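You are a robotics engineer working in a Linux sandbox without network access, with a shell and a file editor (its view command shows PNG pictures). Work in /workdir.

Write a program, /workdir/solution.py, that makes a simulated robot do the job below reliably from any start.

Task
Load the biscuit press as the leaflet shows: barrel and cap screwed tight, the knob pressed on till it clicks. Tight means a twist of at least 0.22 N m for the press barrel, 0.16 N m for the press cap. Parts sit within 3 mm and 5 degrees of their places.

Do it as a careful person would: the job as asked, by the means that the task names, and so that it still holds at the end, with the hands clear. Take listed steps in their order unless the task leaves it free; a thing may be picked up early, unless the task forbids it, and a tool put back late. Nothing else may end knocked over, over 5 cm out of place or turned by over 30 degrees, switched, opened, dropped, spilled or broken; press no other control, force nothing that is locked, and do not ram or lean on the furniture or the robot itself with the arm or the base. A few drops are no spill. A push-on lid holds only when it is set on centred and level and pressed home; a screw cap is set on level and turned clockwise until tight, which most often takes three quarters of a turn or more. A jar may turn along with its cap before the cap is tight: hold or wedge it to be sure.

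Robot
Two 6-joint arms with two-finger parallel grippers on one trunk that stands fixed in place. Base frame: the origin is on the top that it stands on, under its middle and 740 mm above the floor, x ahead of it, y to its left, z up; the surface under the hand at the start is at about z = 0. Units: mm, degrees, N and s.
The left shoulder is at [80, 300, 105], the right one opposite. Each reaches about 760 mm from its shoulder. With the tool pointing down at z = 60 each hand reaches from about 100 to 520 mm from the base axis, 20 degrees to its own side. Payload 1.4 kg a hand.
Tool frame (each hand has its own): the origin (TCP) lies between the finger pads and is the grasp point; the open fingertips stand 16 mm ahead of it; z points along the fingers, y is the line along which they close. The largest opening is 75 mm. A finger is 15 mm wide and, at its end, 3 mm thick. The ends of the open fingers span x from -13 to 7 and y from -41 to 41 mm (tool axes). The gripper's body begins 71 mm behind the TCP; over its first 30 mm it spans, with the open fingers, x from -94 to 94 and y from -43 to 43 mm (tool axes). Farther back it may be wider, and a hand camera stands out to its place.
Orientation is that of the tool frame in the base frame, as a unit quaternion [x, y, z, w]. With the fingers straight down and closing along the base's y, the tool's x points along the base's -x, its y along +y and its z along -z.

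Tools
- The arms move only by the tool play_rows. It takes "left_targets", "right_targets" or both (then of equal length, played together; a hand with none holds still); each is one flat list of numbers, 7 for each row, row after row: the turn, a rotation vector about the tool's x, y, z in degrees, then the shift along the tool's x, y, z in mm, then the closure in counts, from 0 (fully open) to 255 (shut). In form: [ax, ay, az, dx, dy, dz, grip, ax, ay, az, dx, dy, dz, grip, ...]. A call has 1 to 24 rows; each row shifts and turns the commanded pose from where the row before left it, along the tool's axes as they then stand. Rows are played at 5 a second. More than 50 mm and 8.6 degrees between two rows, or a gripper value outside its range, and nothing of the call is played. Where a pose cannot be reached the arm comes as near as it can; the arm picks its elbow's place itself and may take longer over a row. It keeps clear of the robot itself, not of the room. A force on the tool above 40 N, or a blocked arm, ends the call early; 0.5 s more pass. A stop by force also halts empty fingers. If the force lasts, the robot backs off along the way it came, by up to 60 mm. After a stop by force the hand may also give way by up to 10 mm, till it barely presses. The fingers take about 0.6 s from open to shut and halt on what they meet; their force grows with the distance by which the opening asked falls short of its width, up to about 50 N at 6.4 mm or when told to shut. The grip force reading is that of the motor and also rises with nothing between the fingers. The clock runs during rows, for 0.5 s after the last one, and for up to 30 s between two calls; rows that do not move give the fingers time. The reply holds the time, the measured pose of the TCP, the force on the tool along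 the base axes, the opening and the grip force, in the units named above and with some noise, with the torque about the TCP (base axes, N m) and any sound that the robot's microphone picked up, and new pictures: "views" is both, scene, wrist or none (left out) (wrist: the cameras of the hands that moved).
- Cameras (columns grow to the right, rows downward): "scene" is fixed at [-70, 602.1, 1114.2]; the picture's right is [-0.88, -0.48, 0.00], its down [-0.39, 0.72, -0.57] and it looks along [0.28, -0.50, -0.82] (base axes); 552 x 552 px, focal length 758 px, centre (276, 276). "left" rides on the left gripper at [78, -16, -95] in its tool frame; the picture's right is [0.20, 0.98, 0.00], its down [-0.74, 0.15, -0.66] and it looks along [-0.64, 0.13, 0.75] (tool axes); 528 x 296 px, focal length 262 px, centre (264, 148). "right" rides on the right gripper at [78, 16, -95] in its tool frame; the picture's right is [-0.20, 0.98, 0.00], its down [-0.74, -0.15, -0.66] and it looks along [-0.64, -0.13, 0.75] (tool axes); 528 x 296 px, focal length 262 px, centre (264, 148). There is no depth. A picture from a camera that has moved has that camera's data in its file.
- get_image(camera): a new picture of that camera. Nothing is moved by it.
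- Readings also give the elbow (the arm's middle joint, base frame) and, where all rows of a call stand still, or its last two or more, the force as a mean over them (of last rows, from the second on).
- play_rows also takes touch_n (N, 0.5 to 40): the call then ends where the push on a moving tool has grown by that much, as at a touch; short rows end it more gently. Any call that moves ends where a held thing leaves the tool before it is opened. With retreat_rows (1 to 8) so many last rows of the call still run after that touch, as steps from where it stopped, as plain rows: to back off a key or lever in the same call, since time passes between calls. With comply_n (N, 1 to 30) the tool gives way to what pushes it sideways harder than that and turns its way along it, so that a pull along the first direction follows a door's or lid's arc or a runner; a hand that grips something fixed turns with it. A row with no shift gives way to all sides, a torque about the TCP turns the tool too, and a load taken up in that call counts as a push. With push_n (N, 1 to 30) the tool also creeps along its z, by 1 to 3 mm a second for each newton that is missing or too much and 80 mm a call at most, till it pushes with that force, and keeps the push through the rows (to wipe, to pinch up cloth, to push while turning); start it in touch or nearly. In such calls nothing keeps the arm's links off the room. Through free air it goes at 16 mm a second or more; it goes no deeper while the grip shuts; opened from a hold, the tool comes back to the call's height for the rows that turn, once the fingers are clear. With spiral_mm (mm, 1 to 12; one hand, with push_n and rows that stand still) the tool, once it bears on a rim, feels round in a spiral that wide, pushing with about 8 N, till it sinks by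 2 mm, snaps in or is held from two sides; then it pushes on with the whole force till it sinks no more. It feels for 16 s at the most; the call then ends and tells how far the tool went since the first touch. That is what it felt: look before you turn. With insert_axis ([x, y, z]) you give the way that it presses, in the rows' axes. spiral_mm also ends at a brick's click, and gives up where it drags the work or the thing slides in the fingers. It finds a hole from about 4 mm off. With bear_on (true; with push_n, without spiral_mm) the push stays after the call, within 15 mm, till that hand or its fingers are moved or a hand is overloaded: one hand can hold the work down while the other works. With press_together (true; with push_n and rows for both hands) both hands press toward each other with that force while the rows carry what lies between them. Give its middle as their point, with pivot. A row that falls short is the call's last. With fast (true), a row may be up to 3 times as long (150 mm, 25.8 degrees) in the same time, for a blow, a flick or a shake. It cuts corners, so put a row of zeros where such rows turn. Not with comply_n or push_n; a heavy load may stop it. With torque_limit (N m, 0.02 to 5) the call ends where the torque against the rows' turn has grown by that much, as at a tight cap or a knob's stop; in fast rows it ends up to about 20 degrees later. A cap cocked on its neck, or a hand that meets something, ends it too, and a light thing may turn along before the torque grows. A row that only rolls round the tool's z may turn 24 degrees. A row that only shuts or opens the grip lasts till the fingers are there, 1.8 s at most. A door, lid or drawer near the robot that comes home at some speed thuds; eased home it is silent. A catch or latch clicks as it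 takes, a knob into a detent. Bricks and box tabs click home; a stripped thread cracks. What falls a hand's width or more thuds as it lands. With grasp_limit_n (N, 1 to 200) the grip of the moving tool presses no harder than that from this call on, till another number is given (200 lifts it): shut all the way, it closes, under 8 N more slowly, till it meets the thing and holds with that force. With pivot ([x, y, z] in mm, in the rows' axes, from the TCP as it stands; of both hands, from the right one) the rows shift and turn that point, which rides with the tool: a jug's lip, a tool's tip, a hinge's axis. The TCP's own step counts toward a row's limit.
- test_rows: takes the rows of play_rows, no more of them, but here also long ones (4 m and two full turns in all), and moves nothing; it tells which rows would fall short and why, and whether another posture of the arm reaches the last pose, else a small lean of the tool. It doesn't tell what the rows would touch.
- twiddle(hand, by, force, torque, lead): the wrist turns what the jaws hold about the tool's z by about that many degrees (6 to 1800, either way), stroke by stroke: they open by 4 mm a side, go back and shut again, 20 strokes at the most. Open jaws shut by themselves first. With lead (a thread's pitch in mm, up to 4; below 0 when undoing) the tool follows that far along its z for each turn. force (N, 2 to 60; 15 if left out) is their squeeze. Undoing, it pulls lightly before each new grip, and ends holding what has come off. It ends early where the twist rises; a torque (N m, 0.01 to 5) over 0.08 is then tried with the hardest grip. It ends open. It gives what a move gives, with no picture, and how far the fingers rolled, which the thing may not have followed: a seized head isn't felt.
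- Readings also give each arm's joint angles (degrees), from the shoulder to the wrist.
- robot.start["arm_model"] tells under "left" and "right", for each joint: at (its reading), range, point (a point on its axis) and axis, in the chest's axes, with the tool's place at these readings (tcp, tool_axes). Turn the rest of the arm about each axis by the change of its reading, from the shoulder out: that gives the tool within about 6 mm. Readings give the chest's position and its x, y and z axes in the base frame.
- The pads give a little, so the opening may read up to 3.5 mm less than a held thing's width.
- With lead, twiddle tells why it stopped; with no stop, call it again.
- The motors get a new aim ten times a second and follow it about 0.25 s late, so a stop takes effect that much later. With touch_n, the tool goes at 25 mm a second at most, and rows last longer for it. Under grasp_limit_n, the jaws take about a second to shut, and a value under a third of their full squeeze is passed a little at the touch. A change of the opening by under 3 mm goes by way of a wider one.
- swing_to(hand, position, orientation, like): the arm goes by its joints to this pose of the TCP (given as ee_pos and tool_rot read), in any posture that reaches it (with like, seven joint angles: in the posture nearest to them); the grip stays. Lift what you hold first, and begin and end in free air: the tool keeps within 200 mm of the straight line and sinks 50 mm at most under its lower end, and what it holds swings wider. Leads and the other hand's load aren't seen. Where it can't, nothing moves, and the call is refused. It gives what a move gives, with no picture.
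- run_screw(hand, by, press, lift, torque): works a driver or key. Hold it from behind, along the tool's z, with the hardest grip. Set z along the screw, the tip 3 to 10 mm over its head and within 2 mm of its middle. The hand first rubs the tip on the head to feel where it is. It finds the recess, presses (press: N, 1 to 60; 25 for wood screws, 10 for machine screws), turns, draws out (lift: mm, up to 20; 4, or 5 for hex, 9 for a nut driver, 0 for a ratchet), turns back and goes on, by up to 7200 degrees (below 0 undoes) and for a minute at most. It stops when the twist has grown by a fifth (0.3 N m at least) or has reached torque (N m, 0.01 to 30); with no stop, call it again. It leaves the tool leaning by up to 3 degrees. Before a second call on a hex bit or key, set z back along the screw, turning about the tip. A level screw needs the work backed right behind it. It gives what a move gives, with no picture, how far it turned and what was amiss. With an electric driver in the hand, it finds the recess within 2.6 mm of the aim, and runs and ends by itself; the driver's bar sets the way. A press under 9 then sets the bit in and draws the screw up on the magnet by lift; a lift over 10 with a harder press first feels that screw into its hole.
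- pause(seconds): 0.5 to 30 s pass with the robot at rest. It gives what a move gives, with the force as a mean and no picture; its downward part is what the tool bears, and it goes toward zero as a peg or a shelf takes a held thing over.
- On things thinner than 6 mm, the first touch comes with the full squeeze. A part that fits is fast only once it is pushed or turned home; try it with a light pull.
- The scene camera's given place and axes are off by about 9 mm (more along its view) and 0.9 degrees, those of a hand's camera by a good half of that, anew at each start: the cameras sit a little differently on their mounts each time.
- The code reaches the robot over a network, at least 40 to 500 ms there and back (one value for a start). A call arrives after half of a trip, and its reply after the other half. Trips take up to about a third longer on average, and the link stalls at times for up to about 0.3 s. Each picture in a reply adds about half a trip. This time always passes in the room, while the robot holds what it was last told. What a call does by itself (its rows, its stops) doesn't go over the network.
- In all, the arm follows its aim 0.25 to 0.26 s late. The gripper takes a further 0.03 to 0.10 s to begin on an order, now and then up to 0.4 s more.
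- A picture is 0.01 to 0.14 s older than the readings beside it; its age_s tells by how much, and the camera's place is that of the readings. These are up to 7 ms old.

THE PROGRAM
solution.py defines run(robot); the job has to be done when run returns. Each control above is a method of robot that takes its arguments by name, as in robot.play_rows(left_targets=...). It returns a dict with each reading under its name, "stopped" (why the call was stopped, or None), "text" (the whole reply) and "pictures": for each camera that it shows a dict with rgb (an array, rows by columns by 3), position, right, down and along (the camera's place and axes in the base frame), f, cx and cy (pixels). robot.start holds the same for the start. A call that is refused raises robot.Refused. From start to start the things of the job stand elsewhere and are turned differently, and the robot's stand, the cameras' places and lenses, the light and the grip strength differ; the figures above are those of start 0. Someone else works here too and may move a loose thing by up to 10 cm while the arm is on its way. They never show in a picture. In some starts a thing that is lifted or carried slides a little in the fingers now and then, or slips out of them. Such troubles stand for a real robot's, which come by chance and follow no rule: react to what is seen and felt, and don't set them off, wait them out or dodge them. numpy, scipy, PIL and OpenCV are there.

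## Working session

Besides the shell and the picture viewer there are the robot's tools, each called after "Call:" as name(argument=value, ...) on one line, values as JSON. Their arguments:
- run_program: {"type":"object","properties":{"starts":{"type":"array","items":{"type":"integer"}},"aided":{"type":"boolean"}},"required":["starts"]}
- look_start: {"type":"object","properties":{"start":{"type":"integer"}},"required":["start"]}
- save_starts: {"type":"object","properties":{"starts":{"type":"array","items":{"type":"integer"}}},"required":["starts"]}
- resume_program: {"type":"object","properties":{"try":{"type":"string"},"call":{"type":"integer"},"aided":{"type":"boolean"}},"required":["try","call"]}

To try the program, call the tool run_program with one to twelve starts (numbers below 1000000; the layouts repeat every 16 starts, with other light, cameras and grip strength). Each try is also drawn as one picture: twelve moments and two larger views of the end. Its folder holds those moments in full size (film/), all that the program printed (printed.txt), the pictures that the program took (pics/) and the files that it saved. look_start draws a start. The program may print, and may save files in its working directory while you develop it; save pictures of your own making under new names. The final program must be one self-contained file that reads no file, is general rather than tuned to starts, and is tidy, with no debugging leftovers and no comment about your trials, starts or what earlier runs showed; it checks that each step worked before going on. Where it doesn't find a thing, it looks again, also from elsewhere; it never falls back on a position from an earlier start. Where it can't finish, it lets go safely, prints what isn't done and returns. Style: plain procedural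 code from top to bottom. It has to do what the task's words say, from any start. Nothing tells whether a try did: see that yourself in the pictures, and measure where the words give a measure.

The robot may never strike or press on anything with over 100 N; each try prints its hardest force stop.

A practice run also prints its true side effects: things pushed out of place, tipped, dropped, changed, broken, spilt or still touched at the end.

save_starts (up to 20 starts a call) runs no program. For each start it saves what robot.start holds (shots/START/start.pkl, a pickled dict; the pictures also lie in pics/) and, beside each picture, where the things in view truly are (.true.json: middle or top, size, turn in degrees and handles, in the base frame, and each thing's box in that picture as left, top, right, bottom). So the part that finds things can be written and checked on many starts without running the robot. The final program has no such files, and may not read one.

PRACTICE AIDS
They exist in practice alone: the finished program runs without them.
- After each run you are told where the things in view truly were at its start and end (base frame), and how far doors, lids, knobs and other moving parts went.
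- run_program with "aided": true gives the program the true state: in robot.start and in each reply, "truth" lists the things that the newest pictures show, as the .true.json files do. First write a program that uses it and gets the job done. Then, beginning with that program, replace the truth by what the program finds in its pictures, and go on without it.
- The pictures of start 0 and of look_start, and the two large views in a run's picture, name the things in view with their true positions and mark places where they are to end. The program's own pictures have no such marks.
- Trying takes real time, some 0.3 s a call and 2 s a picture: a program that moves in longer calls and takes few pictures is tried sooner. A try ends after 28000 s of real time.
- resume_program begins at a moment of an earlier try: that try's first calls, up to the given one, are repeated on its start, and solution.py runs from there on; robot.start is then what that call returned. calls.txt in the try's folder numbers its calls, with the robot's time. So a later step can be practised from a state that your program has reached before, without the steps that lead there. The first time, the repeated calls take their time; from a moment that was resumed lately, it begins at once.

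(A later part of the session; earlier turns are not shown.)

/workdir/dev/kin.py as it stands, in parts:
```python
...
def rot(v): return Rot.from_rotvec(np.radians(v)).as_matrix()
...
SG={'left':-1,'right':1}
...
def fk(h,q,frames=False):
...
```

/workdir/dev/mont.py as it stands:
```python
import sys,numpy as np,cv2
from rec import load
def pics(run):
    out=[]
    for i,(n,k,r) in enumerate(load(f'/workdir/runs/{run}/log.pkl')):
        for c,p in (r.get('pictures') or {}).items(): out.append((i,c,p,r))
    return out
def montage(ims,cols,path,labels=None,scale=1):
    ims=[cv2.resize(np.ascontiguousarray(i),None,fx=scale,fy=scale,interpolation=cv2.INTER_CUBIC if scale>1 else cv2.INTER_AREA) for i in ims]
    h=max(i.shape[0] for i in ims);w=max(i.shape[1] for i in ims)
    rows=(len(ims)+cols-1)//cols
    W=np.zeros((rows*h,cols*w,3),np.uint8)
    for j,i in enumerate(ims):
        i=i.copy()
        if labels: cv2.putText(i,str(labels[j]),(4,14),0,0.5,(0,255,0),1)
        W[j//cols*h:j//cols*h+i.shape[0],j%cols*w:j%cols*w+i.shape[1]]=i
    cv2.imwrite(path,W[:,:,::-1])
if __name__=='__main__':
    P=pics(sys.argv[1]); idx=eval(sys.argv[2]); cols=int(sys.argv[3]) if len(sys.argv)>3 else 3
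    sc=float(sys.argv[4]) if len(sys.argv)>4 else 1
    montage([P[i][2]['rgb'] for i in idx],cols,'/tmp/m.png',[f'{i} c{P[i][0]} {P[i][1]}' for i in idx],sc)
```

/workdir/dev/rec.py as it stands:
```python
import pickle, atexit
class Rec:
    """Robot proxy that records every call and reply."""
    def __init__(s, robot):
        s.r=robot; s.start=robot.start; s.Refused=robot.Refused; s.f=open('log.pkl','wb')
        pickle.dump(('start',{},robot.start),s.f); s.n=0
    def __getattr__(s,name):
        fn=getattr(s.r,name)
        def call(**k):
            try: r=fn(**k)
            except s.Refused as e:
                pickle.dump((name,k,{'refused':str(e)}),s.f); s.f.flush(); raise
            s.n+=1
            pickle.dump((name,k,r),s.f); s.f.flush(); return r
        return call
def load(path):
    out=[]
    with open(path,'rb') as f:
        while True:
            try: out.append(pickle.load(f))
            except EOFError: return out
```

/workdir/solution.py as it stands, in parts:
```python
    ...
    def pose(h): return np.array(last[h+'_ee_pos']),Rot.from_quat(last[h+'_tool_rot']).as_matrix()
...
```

```bash
cd /workdir/dev; cat > fit1.py <<'EOF'
import pickle,sys,numpy as np
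from kin import *
from scipy.optimize import least_squares
np.set_printoptions(precision=2,suppress=True,linewidth=170)
for run in ('004_start3','004_start4','004_start8'):
    V,M=pickle.load(open(f'/tmp/ba_{run}.pkl','rb'))
    prev={}
    for v in V:
        v['dq']=v['q']-prev.get(v['cam'],v['q']);prev[v['cam']]=v['q']
    V=[v for v in V if v['nm']>150]
    for v in V:
        p,R=fk(v['cam'],v['q']); v['mt']=R.T@(v['c0']-p); v['mR']=R.T@v['R0']
    mt={h:np.mean([v['mt'] for v in V if v['cam']==h],0) for h in SG}
    mR={h:Rot.from_matrix([v['mR'] for v in V if v['cam']==h]).mean().as_matrix() for h in SG}
    N=36
    def res(x,out=False):
        r=[];G=rot([0,0,x[2]])
        for v in V:
            h=v['cam'];y=x[4:4+N] if h=='left' else x[4+N:]
            p,R,F=fk(h,v['q'],True)
            com=p+R@[-40,0,-110]
            tq=np.array([np.cross(com-a,[0,0,-1])@b for a,b in F])/300
            p,R=fk(h,v['q']+y[:6]+y[12:18]*tq+y[18:24]*np.tanh(tq/0.02)+y[24:30]*np.tanh(v['dq']/0.5)+y[30:36]*np.radians(v['q']-[0,0,90,80,90,0]))
            c=p+R@(mt[h]+y[6:9]);Rc=R@rot(y[9:12])@mR[h]
            cm=G@(v['c']*(1+x[3]/100))+[x[0],x[1],0]
            r.append(np.r_[(c-cm)/0.3,Rot.from_matrix(Rc@(G@v['R']).T).as_rotvec(degrees=True)/0.1])
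        if out: return np.array(r)*([.3]*3+[.1]*3)
        pr=np.array([2]*6+[4]*3+[.4]*3+[1]*6+[.3]*12+[.5]*6)
        return np.r_[np.ravel(r),x[4:4+N]/pr,x[4+N:]/pr]
    s=least_squares(res,np.zeros(4+2*N));x=s.x;sd=np.sqrt(np.diag(np.linalg.inv(s.jac.T@s.jac)))
    print(run,'gauge',x[:4],sd[:4])
    for k in (4,4+N): print('  off',x[k:k+6],'mount',x[k+6:k+12],'comp',x[k+12:k+18],'\n     gsign',x[k+18:k+24],'dir',x[k+24:k+30],'gain',x[k+30:k+36])
    r=res(x,True);print('  rms',r.std(0),'max',np.abs(r).max(0))
EOF
python3 fit1.py
```

```text
004_start3 gauge [ 0.31  0.11  0.64 -0.28] [0.17 0.13 0.03 0.04]
  off [-0.86 -0.14 -0.12  1.69  0.6   1.66] mount [-5.8   3.5   5.44  0.4  -0.35 -0.12] comp [ 0.   -0.08  1.13  1.12 -0.17 -0.02] 
     gsign [ 0.   -0.   -0.    0.04 -0.01 -0.09] dir [-0.1  -0.03 -0.05  0.01 -0.15  0.01] gain [ 0.02  0.58  0.65  0.32  0.34 -0.01]
  off [ 0.67 -0.74 -0.12 -0.25 -0.5  -1.48] mount [-2.16  2.06 -0.5  -0.46  0.29 -0.11] comp [-0.    0.57  0.65  0.55 -0.05 -0.02] 
     gsign [-0.   -0.02 -0.    0.06 -0.01 -0.08] dir [-0.1  -0.03 -0.03 -0.01 -0.1   0.01] gain [ 0.06 -0.03  0.55 -0.01  0.14 -0.02]
  rms [0.27 0.21 0.35 0.22 0.1  0.08] max [0.84 0.61 0.86 0.61 0.33 0.17]
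004_start4 gauge [-10.31  14.17  -0.1    0.76] [0.16 0.13 0.03 0.04]
  off [-2.12 -0.31 -0.03  2.73 -0.04 -1.95] mount [ 4.92  1.89 -6.02 -0.23  0.1   0.02] comp [-0.   -0.02  1.27  1.23 -0.05  0.01] 
     gsign [-0.   -0.01 -0.    0.1  -0.07  0.04] dir [-0.12 -0.02 -0.01  0.01 -0.08 -0.02] gain [0.12 0.49 0.4  0.3  0.05 0.02]
  off [ 1.69 -0.25 -0.36 -0.52  0.38  4.11] mount [ 4.67  2.41  3.32  0.3  -0.14  0.13] comp [-0.    0.03  0.46  1.02  0.08  0.01] 
     gsign [-0.   -0.01 -0.01  0.05  0.1   0.05] dir [-0.1  -0.01 -0.03 -0.01 -0.08 -0.01] gain [-0.02  0.28  0.11  0.21 -0.12 -0.01]
  rms [0.29 0.23 0.28 0.22 0.09 0.07] max [0.99 0.78 0.8  0.72 0.27 0.18]
004_start8 gauge [ 7.07  8.91 -1.85 -1.62] [0.17 0.13 0.03 0.04]
  off [ 0.26 -0.15 -0.93 -1.62  0.69 -1.36] mount [-7.79 -1.75  3.08 -0.17  0.18  0.11] comp [0.   0.11 1.01 0.43 0.08 0.01] 
     gsign [ 0.   -0.   -0.02 -0.    0.02  0.07] dir [-0.06  0.   -0.03 -0.01  0.03 -0.03] gain [ 0.1   0.1   0.48 -0.15 -0.01 -0.06]
  off [-0.11 -0.34 -1.41 -1.5   0.75  4.35] mount [ 1.69  3.7  -2.08  0.37  0.33  0.1 ] comp [-0.    0.24  2.06  0.3  -0.04 -0.01] 
     gsign [-0.   -0.01 -0.03 -0.02 -0.22 -0.06] dir [-0.09 -0.02 -0.06 -0.03 -0.13 -0.02] gain [0.11 0.05 0.82 0.11 0.09 0.03]
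  rms [0.32 0.21 0.64 0.33 0.14 0.11] max [0.93 0.55 1.58 0.73 0.46 0.24]
```

```bash
cd /workdir/dev; cat >> fit1.py <<'EOF'
for v,e in zip(V,r): print(v['cam'][0],v['nm'],v['q'].round().astype(int),e.round(2))
EOF
sed -i "s/for run in ('004_start3','004_start4','004_start8')/for run in ('004_start8',)/" fit1.py; python3 fit1.py | awk 'NR>6 && NR%2==0'
```

```text
l 1320 [ 0 26 77 79 90  0] [-0.41  0.19 -0.76  0.41  0.01 -0.09]
l 1420 [ 0 -2 89 79 90  0] [ 0.28 -0.55 -0.45  0.4  -0.02  0.03]
l 1505 [  7 -29 108  86  90   0] [-0.08 -0.21 -0.12  0.32  0.22  0.04]
l 2033 [ 26 -13  91  82  90   0] [ 0.67 -0.08  0.07  0.01  0.01  0.04]
l 2071 [ 30  -4  98  81  90 -26] [-0.32 -0.04 -0.1  -0.02  0.06 -0.16]
l 1379 [ 37 -12 105  82  91 -78] [-0.22  0.2   0.44 -0.08 -0.13 -0.08]
l 1721 [19 -4 98 81 89 34] [ 0.06  0.08 -0.29 -0.05  0.02 -0.08]
l 2151 [25 -3 97 81 90  1] [-0.19 -0.06 -0.24  0.02  0.03 -0.12]
l 1185 [ 32 -14 102  61  90   0] [ 0.03  0.24 -0.63 -0.01  0.27  0.15]
l 1092 [ 19 -10 100  65  64 -12] [-0.15 -0.26 -0.58 -0.05  0.18  0.02]
l 1797 [52  9 84 77 90  0] [ 0.46  0.17  1.12 -0.56  0.17  0.06]
l 1398 [ 66 -14 106  78  90   0] [-0.05  0.05  0.97 -0.47  0.29 -0.1 ]
l 2176 [25 -3 96 82 90  0] [-0.16  0.05  0.1  -0.04  0.07 -0.07]
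r 1163 [ 0 12 82 76 90  0] [-0.23 -0.12 -0.85 -0.57  0.01 -0.08]
r 1475 [  0 -17  94  83  90   0] [ 0.43  0.2  -0.12 -0.62  0.19 -0.18]
r 2005 [ 30 -25 106  85  90   0] [ 0.08 -0.17  0.2   0.04  0.19  0.06]
r 1792 [25 -2 95 82 90  0] [ 0.15 -0.22  0.15  0.   -0.04  0.04]
r 1850 [ 35  -7 101  82  91 -51] [-0.37 -0.24 -0.02  0.02 -0.11  0.19]
r 1865 [26 -3 97 81 90  0] [-0.05 -0.35 -0.31 -0.13  0.    0.06]
r 855 [ 14 -10 103  82  89  69] [-0.19  0.06 -0.76  0.04  0.07  0.15]
r 1004 [32 -9 86 73 90 -1] [ 0.92 -0.05  0.29  0.23  0.06 -0.15]
r 549 [ 45 -11 101  64 116  13] [-0.27  0.07 -0.25  0.07  0.24 -0.23]
r 648 [52 -8 93 65 90  0] [ 0.03 -0.02  1.15  0.62  0.39 -0.15]
r 1980 [59 -6 99 77 90  0] [ 0.13 -0.05  1.57  0.65  0.35  0.22]
r 1685 [ 40 -24 112  82  90   0] [-0.01  0.01  0.52  0.29  0.35  0.15]
r 1165 [ 0 12 83 75 90  0] [-0.25  0.33 -1.28 -0.5   0.05 -0.08]
```

```bash
cd /workdir/dev; cat > fit2.py <<'EOF'
import pickle,sys,numpy as np
from kin import *
from scipy.optimize import least_squares
np.set_printoptions(precision=2,suppress=True,linewidth=170)
for run in ('004_start3','004_start4','004_start8'):
    V,M=pickle.load(open(f'/tmp/ba_{run}.pkl','rb'))
    n=len(V)
    I=np.concatenate([np.full(len(m[2]),m[0]) for m in M]);J=np.concatenate([np.full(len(m[2]),m[1]) for m in M])
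    RA=np.concatenate([m[2] for m in M]);RB=np.concatenate([m[3] for m in M])
    sel=np.random.default_rng(0).permutation(len(I))[:12000];I,J,RA,RB=I[sel],J[sel],RA[sel],RB[sel]
    cam=np.array([v['cam']=='right' for v in V]).astype(int)
    C0=np.array([v['c'] for v in V]);R0=np.array([v['R'] for v in V])
    def res(x):
        y=x[:6*n].reshape(n,6);k=x[6*n:].reshape(2,5)
        C=C0+y[:,:3];R=Rot.from_rotvec(np.radians(y[:,3:])).as_matrix()@R0
        def hit(I,r):
            kk=k[cam[I]];u=(r[:,:2]-kk[:,1:3]/261.5)/(1+kk[:,:1]/100);r2=(u*u).sum(1,keepdims=True)
            u=u*(1+kk[:,3:4]/100*r2+kk[:,4:5]/100*r2*r2)
            d=np.einsum('nij,nj->ni',R[I],np.c_[u,np.ones(len(u))]);return C[I,:2]-d[:,:2]*C[I,2:]/d[:,2:]
        e=(hit(I,RA)-hit(J,RB))*600/(C[I,2:]+C[J,2:])/0.1
        return np.r_[e.ravel(),(y/[10,10,10,4,4,4]).ravel(),k.ravel()/5]
    x=np.zeros(6*n+10)
    for it in range(4):
        r=res(x);Jm=np.stack([(res(x+e*1e-3)-r)/1e-3 for e in np.eye(len(x))],1)
        w=np.ones(len(r));w[:2*len(I)]=1/(1+r[:2*len(I)]**2/4)
        H=Jm.T@(Jm*w[:,None]);x=x-np.linalg.solve(H,Jm.T@(w*r))
        if it==0: print('before',np.median(np.abs(r[:2*len(I)])))
    print(run,np.median(np.abs(res(x)[:2*len(I)])),x[6*n:].reshape(2,5),np.sqrt(np.diag(np.linalg.inv(H)))[6*n:])
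EOF
python3 fit2.py
```

```text
before 0.4971321798745878
004_start3 0.4863969818516559 [[ 0.15 -0.07  0.33 -0.07  0.05]
 [ 0.05 -0.06  0.14 -0.05  0.04]] [0.02 0.02 0.06 0.01 0.01 0.02 0.02 0.06 0.01 0.01]
before 0.609767818598121
004_start4 0.6004586539859535 [[ 0.02 -0.01  0.09 -0.01  0.02]
 [ 0.1   0.    0.38 -0.1   0.07]] [0.02 0.01 0.04 0.01 0.01 0.02 0.01 0.05 0.01 0.01]
before 0.47780574041090257
004_start8 0.4732608078444458 [[ 0.06  0.01  0.07 -0.06  0.04]
 [ 0.06  0.04  0.25 -0.02  0.03]] [0.02 0.01 0.05 0.01 0.01 0.02 0.01 0.06 0.01 0.01]
```

```bash
cd /workdir/dev; cat > fit3.py <<'EOF'
import pickle,sys,numpy as np
from kin import *
from scipy.optimize import least_squares
np.set_printoptions(precision=2,suppress=True,linewidth=170)
for run in ('004_start3','004_start4','004_start8'):
    V,M=pickle.load(open(f'/tmp/ba_{run}.pkl','rb'))
    prev={}
    for v in V:
        v['dq']=v['q']-prev.get(v['cam'],v['q']);prev[v['cam']]=v['q']
    V=[v for v in V if v['nm']>150]
    for v in V:
        p,R=fk(v['cam'],v['q']); v['mt']=R.T@(v['c0']-p); v['mR']=R.T@v['R0']
    mt={h:np.mean([v['mt'] for v in V if v['cam']==h],0) for h in SG}
    mR={h:Rot.from_matrix([v['mR'] for v in V if v['cam']==h]).mean().as_matrix() for h in SG}
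    N=35
    def res(x,out=False):
        r=[];G=rot([0,0,x[2]])
        for v in V:
            h=v['cam'];y=x[4:4+N] if h=='left' else x[4+N:]
            p,R,F=fk(h,v['q'],True)
            com=p+R@[-40,0,-110]
            tq=np.array([np.cross(com-a,[0,0,-1])@b for a,b in F])/300
            p,R=fk(h,v['q']+y[:6]+y[12:18]*tq+y[18:24]*np.tanh(tq/0.02)+y[24:30]*np.tanh(v['dq']/0.5))
            B=rot([y[30],y[31],0]);o=np.array([60,-300*SG[h],0]);p=B@(p-o)+o+y[32:35];R=B@R
            c=p+R@(mt[h]+y[6:9]);Rc=R@rot(y[9:12])@mR[h]
            cm=G@(v['c']*(1+x[3]/100))+[x[0],x[1],0]
            r.append(np.r_[(c-cm)/0.3,Rot.from_matrix(Rc@(G@v['R']).T).as_rotvec(degrees=True)/0.1])
        if out: return np.array(r)*([.3]*3+[.1]*3)
        pr=np.array([2]*6+[4]*3+[.4]*3+[1]*6+[.3]*12+[1]*2+[3]*3)
        return np.r_[np.ravel(r),x[4:4+N]/pr,x[4+N:]/pr]
    s=least_squares(res,np.zeros(4+2*N));x=s.x;sd=np.sqrt(np.diag(np.linalg.inv(s.jac.T@s.jac)))
    print(run,'gauge',x[:4],sd[:4])
    for k in (4,4+N): print('  off',x[k:k+6],'mount',x[k+6:k+12],'comp',x[k+12:k+18],'\n     gsign',x[k+18:k+24],'dir',x[k+24:k+30],'base',x[k+30:k+35])
    r=res(x,True);print('  rms',r.std(0),'max',np.abs(r).max(0))
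EOF
python3 fit3.py
```

```text
004_start3 gauge [-2.98  0.06  0.64 -0.37] [2.14 2.17 0.39 0.09]
  off [-0.83  0.04  0.49  2.49  0.24  1.73] mount [-5.87  3.73  5.6   0.38 -0.52 -0.13] comp [ 0.    0.4  -0.17  0.9  -0.08  0.01] 
     gsign [0.   0.   0.01 0.11 0.1  0.04] dir [-0.13 -0.02 -0.01 -0.   -0.06 -0.  ] base [ 0.01 -0.87  0.33  0.4  -3.55]
  off [ 0.7  -0.3   0.77 -0.14 -0.83 -1.41] mount [-2.13  1.79 -0.33 -0.45  0.19 -0.1 ] comp [-0.    0.53 -0.18  0.85  0.11 -0.  ] 
     gsign [-0.   -0.01  0.02  0.11  0.12 -0.01] dir [-0.12 -0.03 -0.01 -0.01 -0.04  0.  ] base [-0.02 -0.74 -0.33 -0.4  -0.71]
  rms [0.17 0.2  0.12 0.04 0.06 0.05] max [0.76 0.51 0.36 0.11 0.13 0.11]
004_start4 gauge [-12.73  13.9    0.11   0.78] [2.14 2.19 0.39 0.09]
  off [-2.23  0.12  0.8   3.52 -0.37 -1.87] mount [ 5.21  2.13 -6.01 -0.26 -0.04  0.01] comp [-0.    0.43 -0.3   1.12  0.22  0.01] 
     gsign [-0.    0.    0.02  0.15  0.15  0.06] dir [-0.13 -0.01  0.    0.01 -0.01 -0.02] base [-0.09 -1.05  0.88  0.37 -3.41]
  off [ 1.88 -0.4  -0.25 -0.29  0.31  4.12] mount [ 4.68  2.37  3.16  0.3  -0.14  0.13] comp [-0.    0.3   0.03  0.7   0.23  0.01] 
     gsign [ 0.   -0.01 -0.01  0.07  0.13  0.04] dir [-0.11 -0.01 -0.02 -0.01 -0.08 -0.01] base [-0.04 -0.08 -0.88 -0.37 -1.15]
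  rms [0.19 0.2  0.16 0.04 0.06 0.06] max [0.43 0.78 0.38 0.14 0.14 0.15]
004_start8 gauge [ 2.12  9.15 -2.03 -1.65] [2.14 2.17 0.39 0.08]
  off [ 0.47  0.26  0.17 -1.44  0.26 -1.27] mount [-7.72 -1.4   3.01 -0.19  0.07  0.1 ] comp [-0.    0.32 -0.11  0.96  0.27  0.02] 
     gsign [0.   0.01 0.   0.03 0.14 0.11] dir [-0.09  0.   -0.01 -0.01 -0.01 -0.05] base [ 0.03 -0.97 -0.15  0.77 -1.  ]
  off [-0.21  0.58  0.02 -0.96  0.17  4.51] mount [ 1.97  3.19 -1.48  0.38  0.14  0.12] comp [-0.    0.29  0.28  0.72  0.28  0.02] 
     gsign [0.   0.01 0.   0.07 0.12 0.07] dir [-0.12 -0.01 -0.02 -0.02 -0.02 -0.01] base [ 0.02 -1.48  0.15 -0.77 -2.01]
  rms [0.16 0.19 0.15 0.04 0.05 0.06] max [0.49 0.5  0.36 0.11 0.1  0.15]
```

```bash
cd /workdir/dev; cat > /tmp/f.py <<'EOF'
import sys; sys.path.insert(0,'/workdir/dev')
from mont import *
P=pics('004_start3')
ims=[]
for i in (22,49):
    im=P[i][2]['rgb']; ims.append((255*(im/255.)**0.55).astype(np.uint8))
montage(ims,1,'/tmp/m.png',scale=2.2)
EOF
python3 /tmp/f.py
```

```text
(no output)
```

View /tmp/m.png

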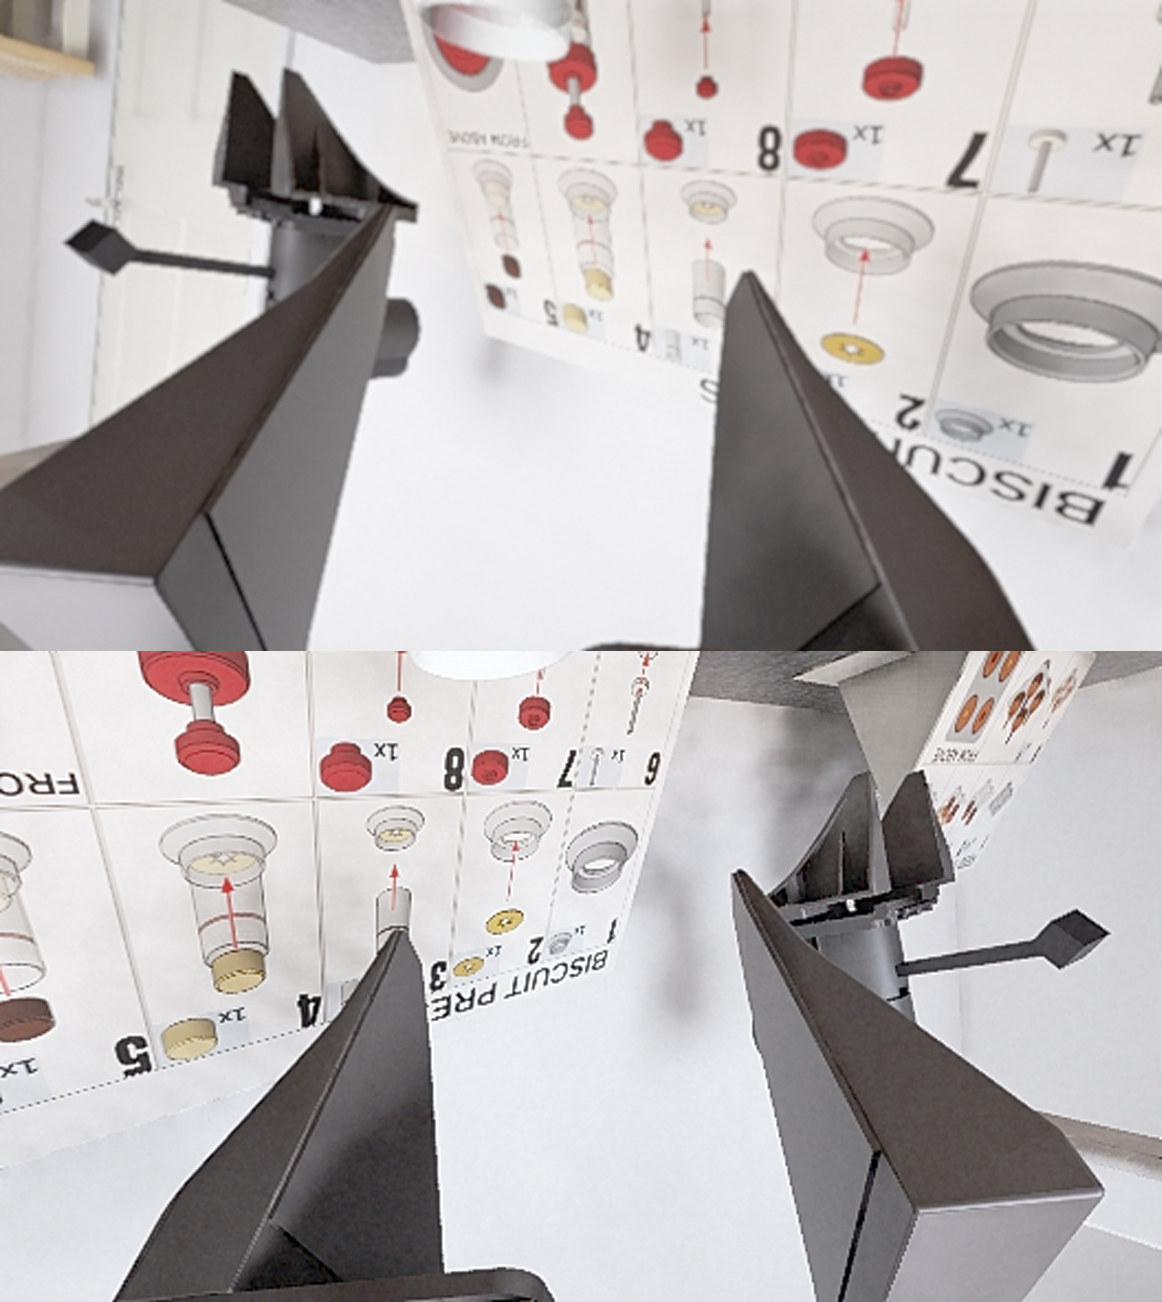

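```bash
mkdir -p /workdir/src && cd /workdir/src && cat > 10_arm.py <<'EOF'
"""Load the biscuit press.

The hand cameras are calibrated on the speckle of the table top. The parts are
found by fitting their round shapes to the pictures, stood upright where need
be, and put together in the leaflet's order, each step checked by eye or feel.
"""
import cv2
import numpy as np
from scipy.spatial.transform import Rotation

HANDS = ("left", "right")
SIDE = {"left": 1.0, "right": -1.0}
OTHER = {"left": "right", "right": "left"}
UP = np.array([0.0, 0.0, 1.0])
DOWN = np.diag([-1.0, 1.0, -1.0])

S = {}  # all that the program knows: the robot, its calibration, the things


class Trouble(Exception):
    """A step did not work out."""


# ---------------------------------------------------------------- geometry

def rot(degrees):
    return cv2.Rodrigues(np.radians(np.asarray(degrees, float)))[0]


def rotvec(matrix):
    return Rotation.from_matrix(matrix).as_rotvec(degrees=True)


def norm(v):
    return float(np.linalg.norm(v))


def unit(v):
    return np.asarray(v, float) / max(norm(v), 1e-9)


def angle(a, b):
    return float(np.degrees(np.arccos(np.clip(unit(a) @ unit(b), -1, 1))))


def turn_onto(a, b):
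    """The shortest turn that takes direction a to direction b."""
    return rot(unit(np.cross(a, b)) * angle(a, b))


def level(bearing):
    return np.array([np.cos(np.radians(bearing)), np.sin(np.radians(bearing)), 0.0])


def bearing_of(v):
    return float(np.degrees(np.arctan2(v[1], v[0])))


def across(axis):
    """Two directions square to an axis and to each other."""
    a = unit(np.cross(axis, UP if abs(axis[2]) < 0.9 else [1.0, 0.0, 0.0]))
    return a, np.cross(axis, a)


def facing(bearing, lean=0.0, bank=0.0):
    """Fingers down, the camera looking along a bearing; lean raises its gaze."""
    return rot([0, 0, bearing]) @ rot([bank, 0, 0]) @ rot([0, -lean, 0]) @ DOWN


# -------------------------------------------------------------- kinematics

JOINT_LOW = np.array([-148.0, -88.0, 2.0, -88.0, 2.0, -118.0])
JOINT_HIGH = np.array([173.0, 118.0, 175.0, 88.0, 178.0, 118.0])
JOINT_ZERO = np.array([0.0, 0.0, 90.0, 90.0, 90.0, 0.0])
JOINT_POINTS = np.array([[0, 0, 0], [20, 0, 105], [20, 0, 369], [265, 0, 429],
                         [265, 0, 355], [265, 0, 355]], float)
TCP_AT_ZERO = np.array([221.0, 0.0, 188.7])
WRIST_IN_TOOL = np.array([-44.0, 0.0, -166.3])

# How an arm differs from its readings: joint offsets (6), the camera's shift (3)
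# and turn (3) on its mount, the give of the joints under weight (3), and the
# tilt (2) and shift (3) of the arm's foot.
ERROR_MEAN = np.array([0] * 12 + [0.35, 0, 0.9, 0, -0.8, 0, 0, -2.0])
ERROR_SPREAD = np.array([2, 0.7, 0.8, 2.5, 0.8, 3.5, 4, 4, 4, 0.35, 0.35, 0.35,
                         0.15, 0.25, 0.2, 0.1, 0.7, 0.7, 0.7, 2.0])
PLAY_SPREAD = np.array([0.1, 0.06, 0.06, 0.12, 0.12, 0.12])


def foot(hand):
    return np.array([60.0, 300.0 * SIDE[hand], 0.0])


def forward(hand, q):
    """The tool's pose at these joint angles, and each joint's place and axis."""
    s = SIDE[hand]
    axes = np.array([[0, 0, -s], [0, 1, 0], [0, 1, 0], [0, 1, 0], [s, 0, 0], [0, 0, s]], float)
    R, t, joints = np.eye(3), foot(hand), []
    for point, axis, turn in zip(JOINT_POINTS, axes, q - JOINT_ZERO):
        joints.append((R @ point + t, R @ axis))
        step = rot(axis * turn)
        t, R = t + R @ (point - step @ point), R @ step
    return R @ TCP_AT_ZERO + t, R @ DOWN, joints


def inverse(hand, p, R):
    """The joint angles for a tool pose, or None where it is out of reach."""
    wrist = p + R @ WRIST_IN_TOOL - foot(hand) - JOINT_POINTS[1, 2] * UP
    yaw = bearing_of(wrist)
    local = rot([0, 0, -yaw]) @ R
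    pitch = np.arctan2(-local[0, 2], -local[2, 2])
    side = np.degrees(np.arcsin(np.clip(local[1, 2], -1, 1)))
    rest = (rot([0, np.degrees(pitch), 0]) @ rot([side, 0, 0])).T @ local @ DOWN
    out = np.hypot(wrist[0], wrist[1]) - 20 + 74 * np.sin(pitch)
    high = wrist[2] + 74 * np.cos(pitch)
    upper, fore = 264.0, np.hypot(245, 60)
    cosine = (out ** 2 + high ** 2 - upper ** 2 - fore ** 2) / (2 * upper * fore)
    if abs(cosine) > 0.97:
        return None
    bend = np.arccos(cosine)
    shoulder = np.degrees(np.arctan2(out, high) - np.arctan2(fore * np.sin(bend), upper + fore * cosine))
    elbow = np.degrees(bend - np.arctan2(245, 60)) + 90
    s = SIDE[hand]
    return np.array([-s * yaw, shoulder, elbow, np.degrees(pitch) - shoulder - elbow + 180,
                     90 + s * side, s * bearing_of(rest[:, 0])])


def joint_errors(hand, q, error):
    p, R, joints = forward(hand, q)
    weight = p + R @ [-40, 0, -110]
    load = np.array([((weight - at)[0] * axis[1] - (weight - at)[1] * axis[0]) / 300 for at, axis in joints])
    give = np.r_[0, error[12:15], 0.2, 0] * load + np.array([0, 0, 0, 0.1, 0.12, 0.05]) * np.tanh(load / 0.02)
    return error[:6] + give


def true_pose(hand, p, R, q, error, play):
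    """Where the tool truly is when it reads (p, R) at joint angles q."""
    p0, R0, _ = forward(hand, q)
    p1, R1, _ = forward(hand, q + joint_errors(hand, q, error) + play)
    tilt = rot([error[15], error[16], 0])
    p1 = p1 + R1 @ R0.T @ (p - p0)
    return foot(hand) + tilt @ (p1 - foot(hand)) + error[17:20], tilt @ R1 @ R0.T @ R


def joints_for(hand, p, R):
    """The joint readings at which the tool truly has this pose, or None."""
    error = S["error"][hand]
    tilt = rot([error[15], error[16], 0])
    q = inverse(hand, foot(hand) + tilt.T @ (p - error[17:20] - foot(hand)), tilt.T @ R)
    if q is None:
        return None
    return q - joint_errors(hand, q - error[:6], error) - S["play"][hand]


def joint_room(q):
    """Degrees to the nearest end of a joint's range."""
    return -99.0 if q is None else float(min((q - JOINT_LOW).min(), (JOINT_HIGH - q).min()))


def read_joints(hand):
    return np.delete(np.array(S["read"][hand + "_joint angles"], float), 2)


def read_pose(hand):
    read = S["read"]
    return np.array(read[hand + "_ee_pos"], float), Rotation.from_quat(read[hand + "_tool_rot"]).as_matrix()


def tool(hand):
    """The tool's true pose now."""
    return true_pose(hand, *read_pose(hand), read_joints(hand), S["error"][hand], S["play"][hand])


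def opening(hand):
    return float(S["read"][hand + "_width"])
EOF
cat > 20_move.py <<'EOF'


# ------------------------------------------------------------------ motion

def call(name, **arguments):
    reply = getattr(S["robot"], name)(**arguments)
    S["read"].update({k: v for k, v in reply.items() if k != "pictures"})
    return reply


def counts(width):
    return float(np.clip(255 * (1 - width / 75), 0, 255))


def rows_through(hand, poses, step):
    """Rows that lead the aim through these poses (as read), in even steps."""
    rows, (p0, R0) = [], S["aim"][hand]
    for p1, R1 in poses:
        turn = rotvec(R0.T @ R1)
        n = int(max(1, np.ceil(norm(turn) / 8), np.ceil(norm(p1 - p0) / step)))
        for i in range(n):
            shift = (R0 @ rot(turn * i / n)).T @ (p1 - p0) / n
            rows.append([*(turn / n), *shift, S["grip"][hand]])
        p0, R0 = p1, R1
    S["aim"][hand] = (p0, R0)
    return rows


def still(hand, n=1):
    return [[0.0] * 6 + [S["grip"][hand]]] * n


def play(rows, **options):
    """Play rows for one hand or both; the reply of the last call."""
    n = max(len(r) for r in rows.values())
    rows = {hand: r + still(hand, n - len(r)) for hand, r in rows.items()}
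    for i in range(0, n, 24):
        targets = {hand + "_targets": [float(x) for row in r[i:i + 24] for x in row] for hand, r in rows.items()}
        reply = call("play_rows", **targets, **options)
        if reply["stopped"]:
            for hand in rows:
                S["aim"][hand] = read_pose(hand)
            break
    return reply


def as_read(hand, p, R):
    q = joints_for(hand, p, R)
    if joint_room(q) < -3:
        raise Trouble("a pose is out of the %s arm's reach" % hand)
    return forward(hand, q)[:2]


def move(hand, p, R, step=25.0, **options):
    """Move the tool in a straight line to a true pose."""
    return play({hand: rows_through(hand, [as_read(hand, p, R)], step)}, **options)


def settle(hand, p, R, within=0.6, tries=4):
    """Take out what the soft joints leave short of a pose in free air."""
    for _ in range(tries):
        p0, R0 = tool(hand)
        if norm(p - p0) < within and norm(rotvec(R0.T @ R)) < within:
            return
        S["aim"][hand] = read_pose(hand)
        move(hand, p, R)


def set_jaws(hand, width, **options):
    S["grip"][hand] = counts(width)
    return play({hand: still(hand)}, **options)
EOF
cat > 30_table.py <<'EOF'


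# ------------------------------------------- locating the cameras on the table

MAP_ORIGIN = np.array([-40.0, -640.0])
MAP_SHAPE = (720, 1280)  # a cell a millimetre; rows along x, columns along y
PATCH = 14


def picture_pose(picture):
    axes = np.array([picture["right"], picture["down"], picture["along"]], float).T
    return np.array(picture["position"], float), Rotation.from_matrix(axes).as_matrix()


def mount(hand, error):
    """The camera's true place and axes in the tool's frame."""
    c, R = S["mount"][hand]
    return c + error[6:9], rot(error[9:12]) @ R


def new_view(hand, picture):
    c, R = picture_pose(picture)
    mount_c, mount_R = S["mount"][hand]
    tool_R = R @ mount_R.T
    view = {"hand": hand, "rgb": np.asarray(picture["rgb"])[:, :, :3], "q": read_joints(hand),
            "read": (c - tool_R @ mount_c, tool_R), "opening": opening(hand), "play": np.zeros(6),
            "K": np.array([[picture["f"], 0, picture["cx"] - 0.5],
                           [0, picture["f"], picture["cy"] - 0.5], [0, 0, 1]])}
    place_view(view)
    return view


def camera_pose(view, error, play):
    p, R = true_pose(view["hand"], *view["read"], view["q"], error, play)
    mount_c, mount_R = mount(view["hand"], error)
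    return p + R @ mount_c, R @ mount_R, p, R


def place_view(view):
    view["c"], view["R"], view["p"], view["tool"] = camera_pose(view, S["error"][view["hand"]], view["play"])


def pose_slopes(view):
    """How the camera shifts and turns with each of the arm's errors and plays."""
    x = np.r_[S["error"][view["hand"]], view["play"]]
    slopes = []
    for nudge in np.eye(len(x)) * 0.01:
        c, R, _, _ = camera_pose(view, (x + nudge)[:-6], (x + nudge)[-6:])
        D = R @ view["R"].T
        slopes.append(np.r_[c - view["c"], D[2, 1], D[0, 2], D[1, 0]] / 0.01)
    return np.array(slopes).T


def project(view, points):
    local = (points - view["c"]) @ view["R"]
    depth = np.maximum(local[..., 2:], 1.0)
    return local[..., :2] / depth * view["K"][0, 0] + view["K"][:2, 2]


def rays(view, pixels):
    """Directions through pixels, in the camera's axes."""
    flat = (np.asarray(pixels, float) - view["K"][:2, 2]) / view["K"][0, 0]
    return np.concatenate([flat, np.ones_like(flat[..., :1])], -1)


def table_warp(view, corner, cell=1.0, z=0.0):
    """The homography from map cells (column, row) at height z to pixels."""
    c = view["c"]
    return view["K"] @ view["R"].T @ np.array([[0, cell, corner[0] - c[0]], [cell, 0, corner[1] - c[1]],
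                                               [0, 0, z - c[2]]])


def speckle_mask(view):
    """Pixels that show the grey, speckled table top."""
    rgb = view["rgb"].astype(np.float32)
    grey = np.log(rgb.mean(2) + 8)
    soft = cv2.GaussianBlur(rgb, (0, 0), 1.5)
    colour = (soft.max(2) - soft.min(2)) / (soft.max(2) + 15)
    fine = cv2.GaussianBlur(grey, (0, 0), 0.9) - cv2.GaussianBlur(grey, (0, 0), 2.5)
    grain = cv2.medianBlur(np.clip(np.abs(fine) * 2000, 0, 255).astype(np.uint8), 9)
    mask = (colour < 0.28) & (soft.mean(2) < 165) & (grain > 14) & ~finger_mask(view)
    return grey, cv2.morphologyEx(mask.astype(np.uint8), cv2.MORPH_OPEN, np.ones((11, 11), np.uint8))


def flatten(view):
    """The table's speckle as seen from straight above, and how well it was seen."""
    if "speckle" not in view:
        view["speckle"] = speckle_mask(view)
    grey, mask = view["speckle"]
    c, flags = view["c"], cv2.WARP_INVERSE_MAP
    H = table_warp(view, MAP_ORIGIN)
    x = (MAP_ORIGIN[0] + np.arange(MAP_SHAPE[0], dtype=np.float32) - np.float32(c[0]))[:, None]
    y = (MAP_ORIGIN[1] + np.arange(MAP_SHAPE[1], dtype=np.float32) - np.float32(c[1]))[None]
    ahead = x * view["R"][0, 2] + y * view["R"][1, 2] > c[2] * view["R"][2, 2]
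    coarse = (x * x + y * y + np.float32(c[2] ** 2)) / np.float32(c[2] * view["K"][0, 0])
    seen = cv2.warpPerspective(mask, H, MAP_SHAPE[::-1], flags=flags | cv2.INTER_NEAREST) * (ahead & (coarse < 3.6))
    texture, weight = np.zeros(MAP_SHAPE, np.float32), np.zeros(MAP_SHAPE, np.float32)
    left, top, w, h = cv2.boundingRect(seen.astype(np.uint8))
    if min(w, h) > 2 * PATCH:
        box = np.s_[top:top + h, left:left + w]
        m = seen[box].astype(np.float32)
        g = cv2.warpPerspective(grey, H @ [[1, 0, left], [0, 1, top], [0, 0, 1.0]], (w, h),
                                flags=flags | cv2.INTER_LINEAR, borderMode=cv2.BORDER_REPLICATE)
        band = (masked_blur(g, m, 1.0) - masked_blur(g, m, 4.0)) * m
        texture[box] = np.clip(band / (np.sqrt(masked_blur(band * band, m, 8.0)) + 1e-3), -2.5, 2.5)
        weight[box] = m / (0.5 + coarse[box] ** 2)
    return texture, weight


def masked_blur(image, mask, sigma):
    return cv2.GaussianBlur(image * mask, (0, 0), sigma) / (cv2.GaussianBlur(mask, (0, 0), sigma) + 1e-3)


def peak_offset(a, b, c):
    return 0.5 * (a - c) / min(a - 2 * b + c, -1e-6)


def match_speckle(first, second, reach):
    """Places (x, y) of the same patches of speckle in two flattened pictures."""
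    both = cv2.blur(((first[1] > 0) & (second[1] > 0)).astype(np.float32), (2 * PATCH + 1,) * 2) > 0.85
    edge, step = PATCH + reach, int(np.clip(np.sqrt(both.sum() / 120), 10, 30))
    pairs = []
    for i, j in np.argwhere(both[edge:-edge:step, edge:-edge:step]) * step + edge:
        patch = first[0][i - PATCH:i + PATCH + 1, j - PATCH:j + PATCH + 1]
        fit = cv2.matchTemplate(second[0][i - edge:i + edge + 1, j - edge:j + edge + 1], patch, cv2.TM_CCORR_NORMED)
        _, best, _, (u, v) = cv2.minMaxLoc(fit)
        if best > 0.45 and 0 < u < 2 * reach and 0 < v < 2 * reach:
            pairs.append((i, j, i + v - reach + peak_offset(*fit[v - 1:v + 2, u]),
                          j + u - reach + peak_offset(*fit[v, u - 1:u + 2])))
    if len(pairs) < 8:
        return None
    pairs = np.array(pairs, float)
    _, agree = cv2.findHomography(pairs[:, :2], pairs[:, 2:], cv2.RANSAC, 1.5)
    if agree is None or agree.sum() < 8:
        return None
    pairs = pairs[agree.ravel() > 0]
    return pairs[:, :2] + MAP_ORIGIN, pairs[:, 2:] + MAP_ORIGIN


def table_rays(view, places):
    return (np.c_[places, np.zeros(len(places))] - view["c"]) @ view["R"]


def table_hits(view, directions):
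    """Where rays meet the table, and how that moves with the camera's pose."""
    d = directions @ view["R"].T
    d = d * (-view["c"][2] / d[:, 2:])
    shift = np.concatenate([np.tile(np.eye(2), (len(d), 1, 1)), -d[:, :2, None] / d[:, 2:, None]], 2)
    turn = shift @ np.stack([np.cross(e, d) for e in np.eye(3)], 2)
    return view["c"][:2] + d[:, :2], np.concatenate([shift, turn], 2)


def adjust_arms(views, matches):
    """Fit both arms' errors so that all views agree on the table's speckle."""
    n = len(ERROR_MEAN)
    spread = np.r_[ERROR_SPREAD, ERROR_SPREAD, np.tile(PLAY_SPREAD, len(views))]
    mean = np.r_[ERROR_MEAN, ERROR_MEAN, np.zeros(6 * len(views))]
    columns = [np.r_[HANDS.index(v["hand"]) * n + np.arange(n), 2 * n + 6 * k + np.arange(6)]
               for k, v in enumerate(views)]
    for width in (8.0, 3.0, 1.0, 0.4, 0.3):
        x = np.concatenate([S["error"][hand] for hand in HANDS] + [v["play"] for v in views])
        H, g = np.diag(spread ** -2.0), (x - mean) / spread ** 2
        slopes = [pose_slopes(v) for v in views]
        for a, b, rays_a, rays_b in matches:
            (hit_a, Ja), (hit_b, Jb) = table_hits(views[a], rays_a), table_hits(views[b], rays_b)
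            miss = hit_a - hit_b
            J = np.concatenate([Ja, -Jb], 2)
            J[:, :, [2, 8]] -= miss[:, :, None] / (views[a]["c"][2] + views[b]["c"][2])
            weight = 1 / (width ** 2 + (miss ** 2).sum(1))
            chain = np.zeros((12, len(x)))
            chain[:6, columns[a]], chain[6:, columns[b]] = slopes[a], slopes[b]
            H += chain.T @ np.einsum("n,nai,naj->ij", weight, J, J) @ chain
            g += chain.T @ np.einsum("n,nai,na->i", weight, J, miss)
        x = x - np.linalg.solve(H, g)
        for k, hand in enumerate(HANDS):
            S["error"][hand] = x[k * n:(k + 1) * n]
        for view, column in zip(views, columns):
            view["play"] = x[column[-6:]]
            place_view(view)
    doubt = np.linalg.inv(H)
    S["doubt"] = {hand: doubt[k * n:(k + 1) * n, k * n:(k + 1) * n] for k, hand in enumerate(HANDS)}


def calibrate(views):
    """Calibrate the arms on overlapping views, and map the table's speckle."""
    for reach, partners in ((45, 3), (20, 5), (4, 8)):
        flat = [flatten(v) for v in views]
        seen = np.array([(w[::4, ::4] > 0).ravel() for _, w in flat], np.float32)
        shared = seen @ seen.T * 16 * (1 - np.eye(len(views)))
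        pairs = {tuple(sorted((a, int(b)))) for a in range(len(views))
                 for b in np.argsort(-shared[a])[:partners] if shared[a, b] > 5000}
        matches = []
        for a, b in sorted(pairs):
            found = match_speckle(flat[a], flat[b], reach)
            if found:
                matches.append((a, b, table_rays(views[a], found[0]), table_rays(views[b], found[1])))
        adjust_arms(views, matches)
    S["map"] = [np.zeros(MAP_SHAPE, np.float32), np.zeros(MAP_SHAPE, np.float32)]
    for view in views:
        add_to_map(view)
    return sum(views[a]["hand"] != views[b]["hand"] for a, b, _, _ in matches)


def add_to_map(view):
    texture, weight = flatten(view)
    total = S["map"][1] + weight
    S["map"] = [(S["map"][0] * S["map"][1] + texture * weight) / np.maximum(total, 1e-6), total]


def locate_view(view):
    """Correct a view's pose, and with it the arm's calibration, on the mapped speckle."""
    hand, n = view["hand"], len(ERROR_MEAN)
    flat = flatten(view)
    found = match_speckle(flat, S["map"], 6) or match_speckle(flat, S["map"], 20)
    view["located"] = 0 if found is None else len(found[0])
    if found is None:
        view["play"] = S["play"][hand].copy()
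        place_view(view)
        return
    directions = table_rays(view, found[0])
    before = np.r_[S["error"][hand], np.zeros(6)]
    prior = np.diag(np.r_[np.zeros(n), (1.5 * PLAY_SPREAD) ** -2])
    prior[:n, :n] = np.linalg.inv(S["doubt"][hand])
    slopes = pose_slopes(view)
    for width in (2.0, 0.6, 0.4):
        x = np.r_[S["error"][hand], view["play"]]
        hit, J = table_hits(view, directions)
        miss, J = hit - found[1], J @ slopes
        weight = 1 / (width ** 2 + (miss ** 2).sum(1))
        H = prior + np.einsum("n,nai,naj->ij", weight, J, J)
        x = x - np.linalg.solve(H, prior @ (x - before) + np.einsum("n,nai,na->i", weight, J, miss))
        S["error"][hand], view["play"] = x[:n], x[n:]
        place_view(view)
    S["doubt"][hand] = np.linalg.inv(H)[:n, :n]
    S["play"][hand] = view["play"].copy()
    if view["located"] > 25:
        add_to_map(view)


def look(hand):
    """A new picture from a hand's camera, with the camera's true pose."""
    view = new_view(hand, S["robot"].get_image(camera=hand)["pictures"][hand])
    if "map" in S:
        locate_view(view)
    return view


def begin(robot):
    S.clear()
    S.update(robot=robot, read=dict(robot.start), mount={}, aim={},
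             grip={hand: 0.0 for hand in HANDS}, play={hand: np.zeros(6) for hand in HANDS},
             error={hand: ERROR_MEAN.copy() for hand in HANDS})
    for hand in HANDS:
        c, R = picture_pose(robot.start["pictures"][hand])
        p, tool_R = S["aim"][hand] = read_pose(hand)
        S["mount"][hand] = (tool_R.T @ (c - p), tool_R.T @ R)
EOF
cat > 35_tmp.py <<'EOF'


def finger_mask(view):
    return np.zeros(view["rgb"].shape[:2], bool)
EOF
cat > /workdir/dev/build.py <<'EOF'
"""build.py [experiment.py] : join src/*.py (+ an experiment that redefines run) into solution.py; always also dev/lib.py"""
import sys,glob
code=''.join(open(f).read() for f in sorted(glob.glob('/workdir/src/*.py')))
open('/workdir/dev/lib.py','w').write(code)
if len(sys.argv)>1 and sys.argv[1]=='lib': sys.exit()
if len(sys.argv)>1:
    code+='\n\n'+open('/workdir/dev/devhead.py').read()+''.join('\n'+open(a).read() for a in sys.argv[1:])
open('/workdir/solution.py','w').write(code)
EOF
cat > /workdir/dev/devhead.py <<'EOF'
import sys, time, pickle
sys.path.insert(0,'/workdir/dev')
from rec import Rec
np.set_printoptions(precision=2,suppress=True,linewidth=200)
_log=None
def log(*a):
    global _log
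    if _log is None: _log=open('dev.txt','w')
    print(f"[{getattr(S.get('robot'),'n',0)}]",*a,file=_log,flush=True)
_views=None
def keep(view,tag=''):
    global _views
    if _views is None: _views=open('views.pkl','wb')
    v={k:view[k] for k in ('hand','rgb','q','read','opening','play','K','c','R','p','tool','located') if k in view}
    v['tag']=tag; v['call']=S['robot'].n; v['truth']=S['read'].get('truth')
    pickle.dump(v,_views); _views.flush()
EOF
cd /workdir/dev; python3 build.py lib; cat > cover.py <<'EOF'
from lib import *
import pickle
class R0: start=pickle.load(open('../shots/0/start.pkl','rb'))
begin(R0)
def mk(h,x,y,z,b):
    s=SIDE[h];p=np.array([x,s*y,z]);az=bearing_of(p-foot(h))
    for lean in range(0,40,2):
        R=rot([0,0,az])@rot([0,-lean,0])@rot([0,0,s*b-az])@DOWN
        q=inverse(h,p,R)
        if joint_room(q)>=5: break
    else: return None
    c,Rm=mount(h,ERROR_MEAN)
    return dict(c=p+R@c,R=R@Rm,K=np.array([[261.5,0,263.5],[0,261.5,147.5],[0,0,1]]),q=q,lean=lean)
X,Y=np.meshgrid(np.arange(70,520,15),np.arange(-470,471,15),indexing='ij')
valid=~((X<150)&(abs(abs(Y)-300)<90))
def vis(v):
    out=1
    for z,dx in ((0,0),(45,0)):
        P=np.stack([X,Y,X*0+z],-1);uv=project(v,P)
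        ok=(uv[...,0]>25)&(uv[...,0]<503)&(uv[...,1]>20)&(uv[...,1]<276)&~(abs(uv[...,0]-264)<(uv[...,1]-90)*0.9)
        out=out*ok
    d=np.linalg.norm(P-v['c'],axis=-1)
    return out*np.clip((520-d)/150,0,1)
C=[]
for x in range(170,341,20):
  for y in range(130,421,30):
    for b in range(-170,171,15):
        l=mk('left',x,y,180,b)
        if l is None or l['lean']>16 or l['c'][1]<90: continue
        r=mk('right',x,y,180,b); C.append(((x,y,b,l['lean']),vis(l)+vis(r)))
print(len(C))
sel=[];n=7
def val(t): return (valid*(1-np.exp(-t/1.0))).sum()/valid.sum()
for it in range(n*4):
    if len(sel)==n: sel.pop(0)
    t=sum(s[1] for s in sel)
    sel.append(max(C,key=lambda c:val(t+c[1])))
t=sum(s[1] for s in sel);print([s[0] for s in sel],val(t))
for row,ok in zip(t[::-2,::-2],valid[::-2,::-2]): print(''.join(str(min(9,int(a+.5))) if o else ' ' for a,o in zip(row,ok)))
EOF
python3 cover.py
```

```text
1253
[(210, 130, -5, 6), (230, 280, -80, 12), (230, 400, -80, 12), (230, 190, 25, 8), (250, 250, 70, 10), (210, 130, -65, 6), (230, 370, 70, 10)] 0.908489911419044
22222222222221111112221222222222
23333332233222212222333233323332
23332432233322222222333223423332
22343432233233333333233324434322
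22343433232333333433333333334321
13333233332334322433323333233321
23421233232333222243323233224432
23332243223233222232232243224321
12322334332232222232223343223311
22324444333443343334333344433321
22433445312233333332222444333222
13333332223323333332332223333321
222      23333333433332      222
222      23333333333332      222
222      22223233232222      222
```

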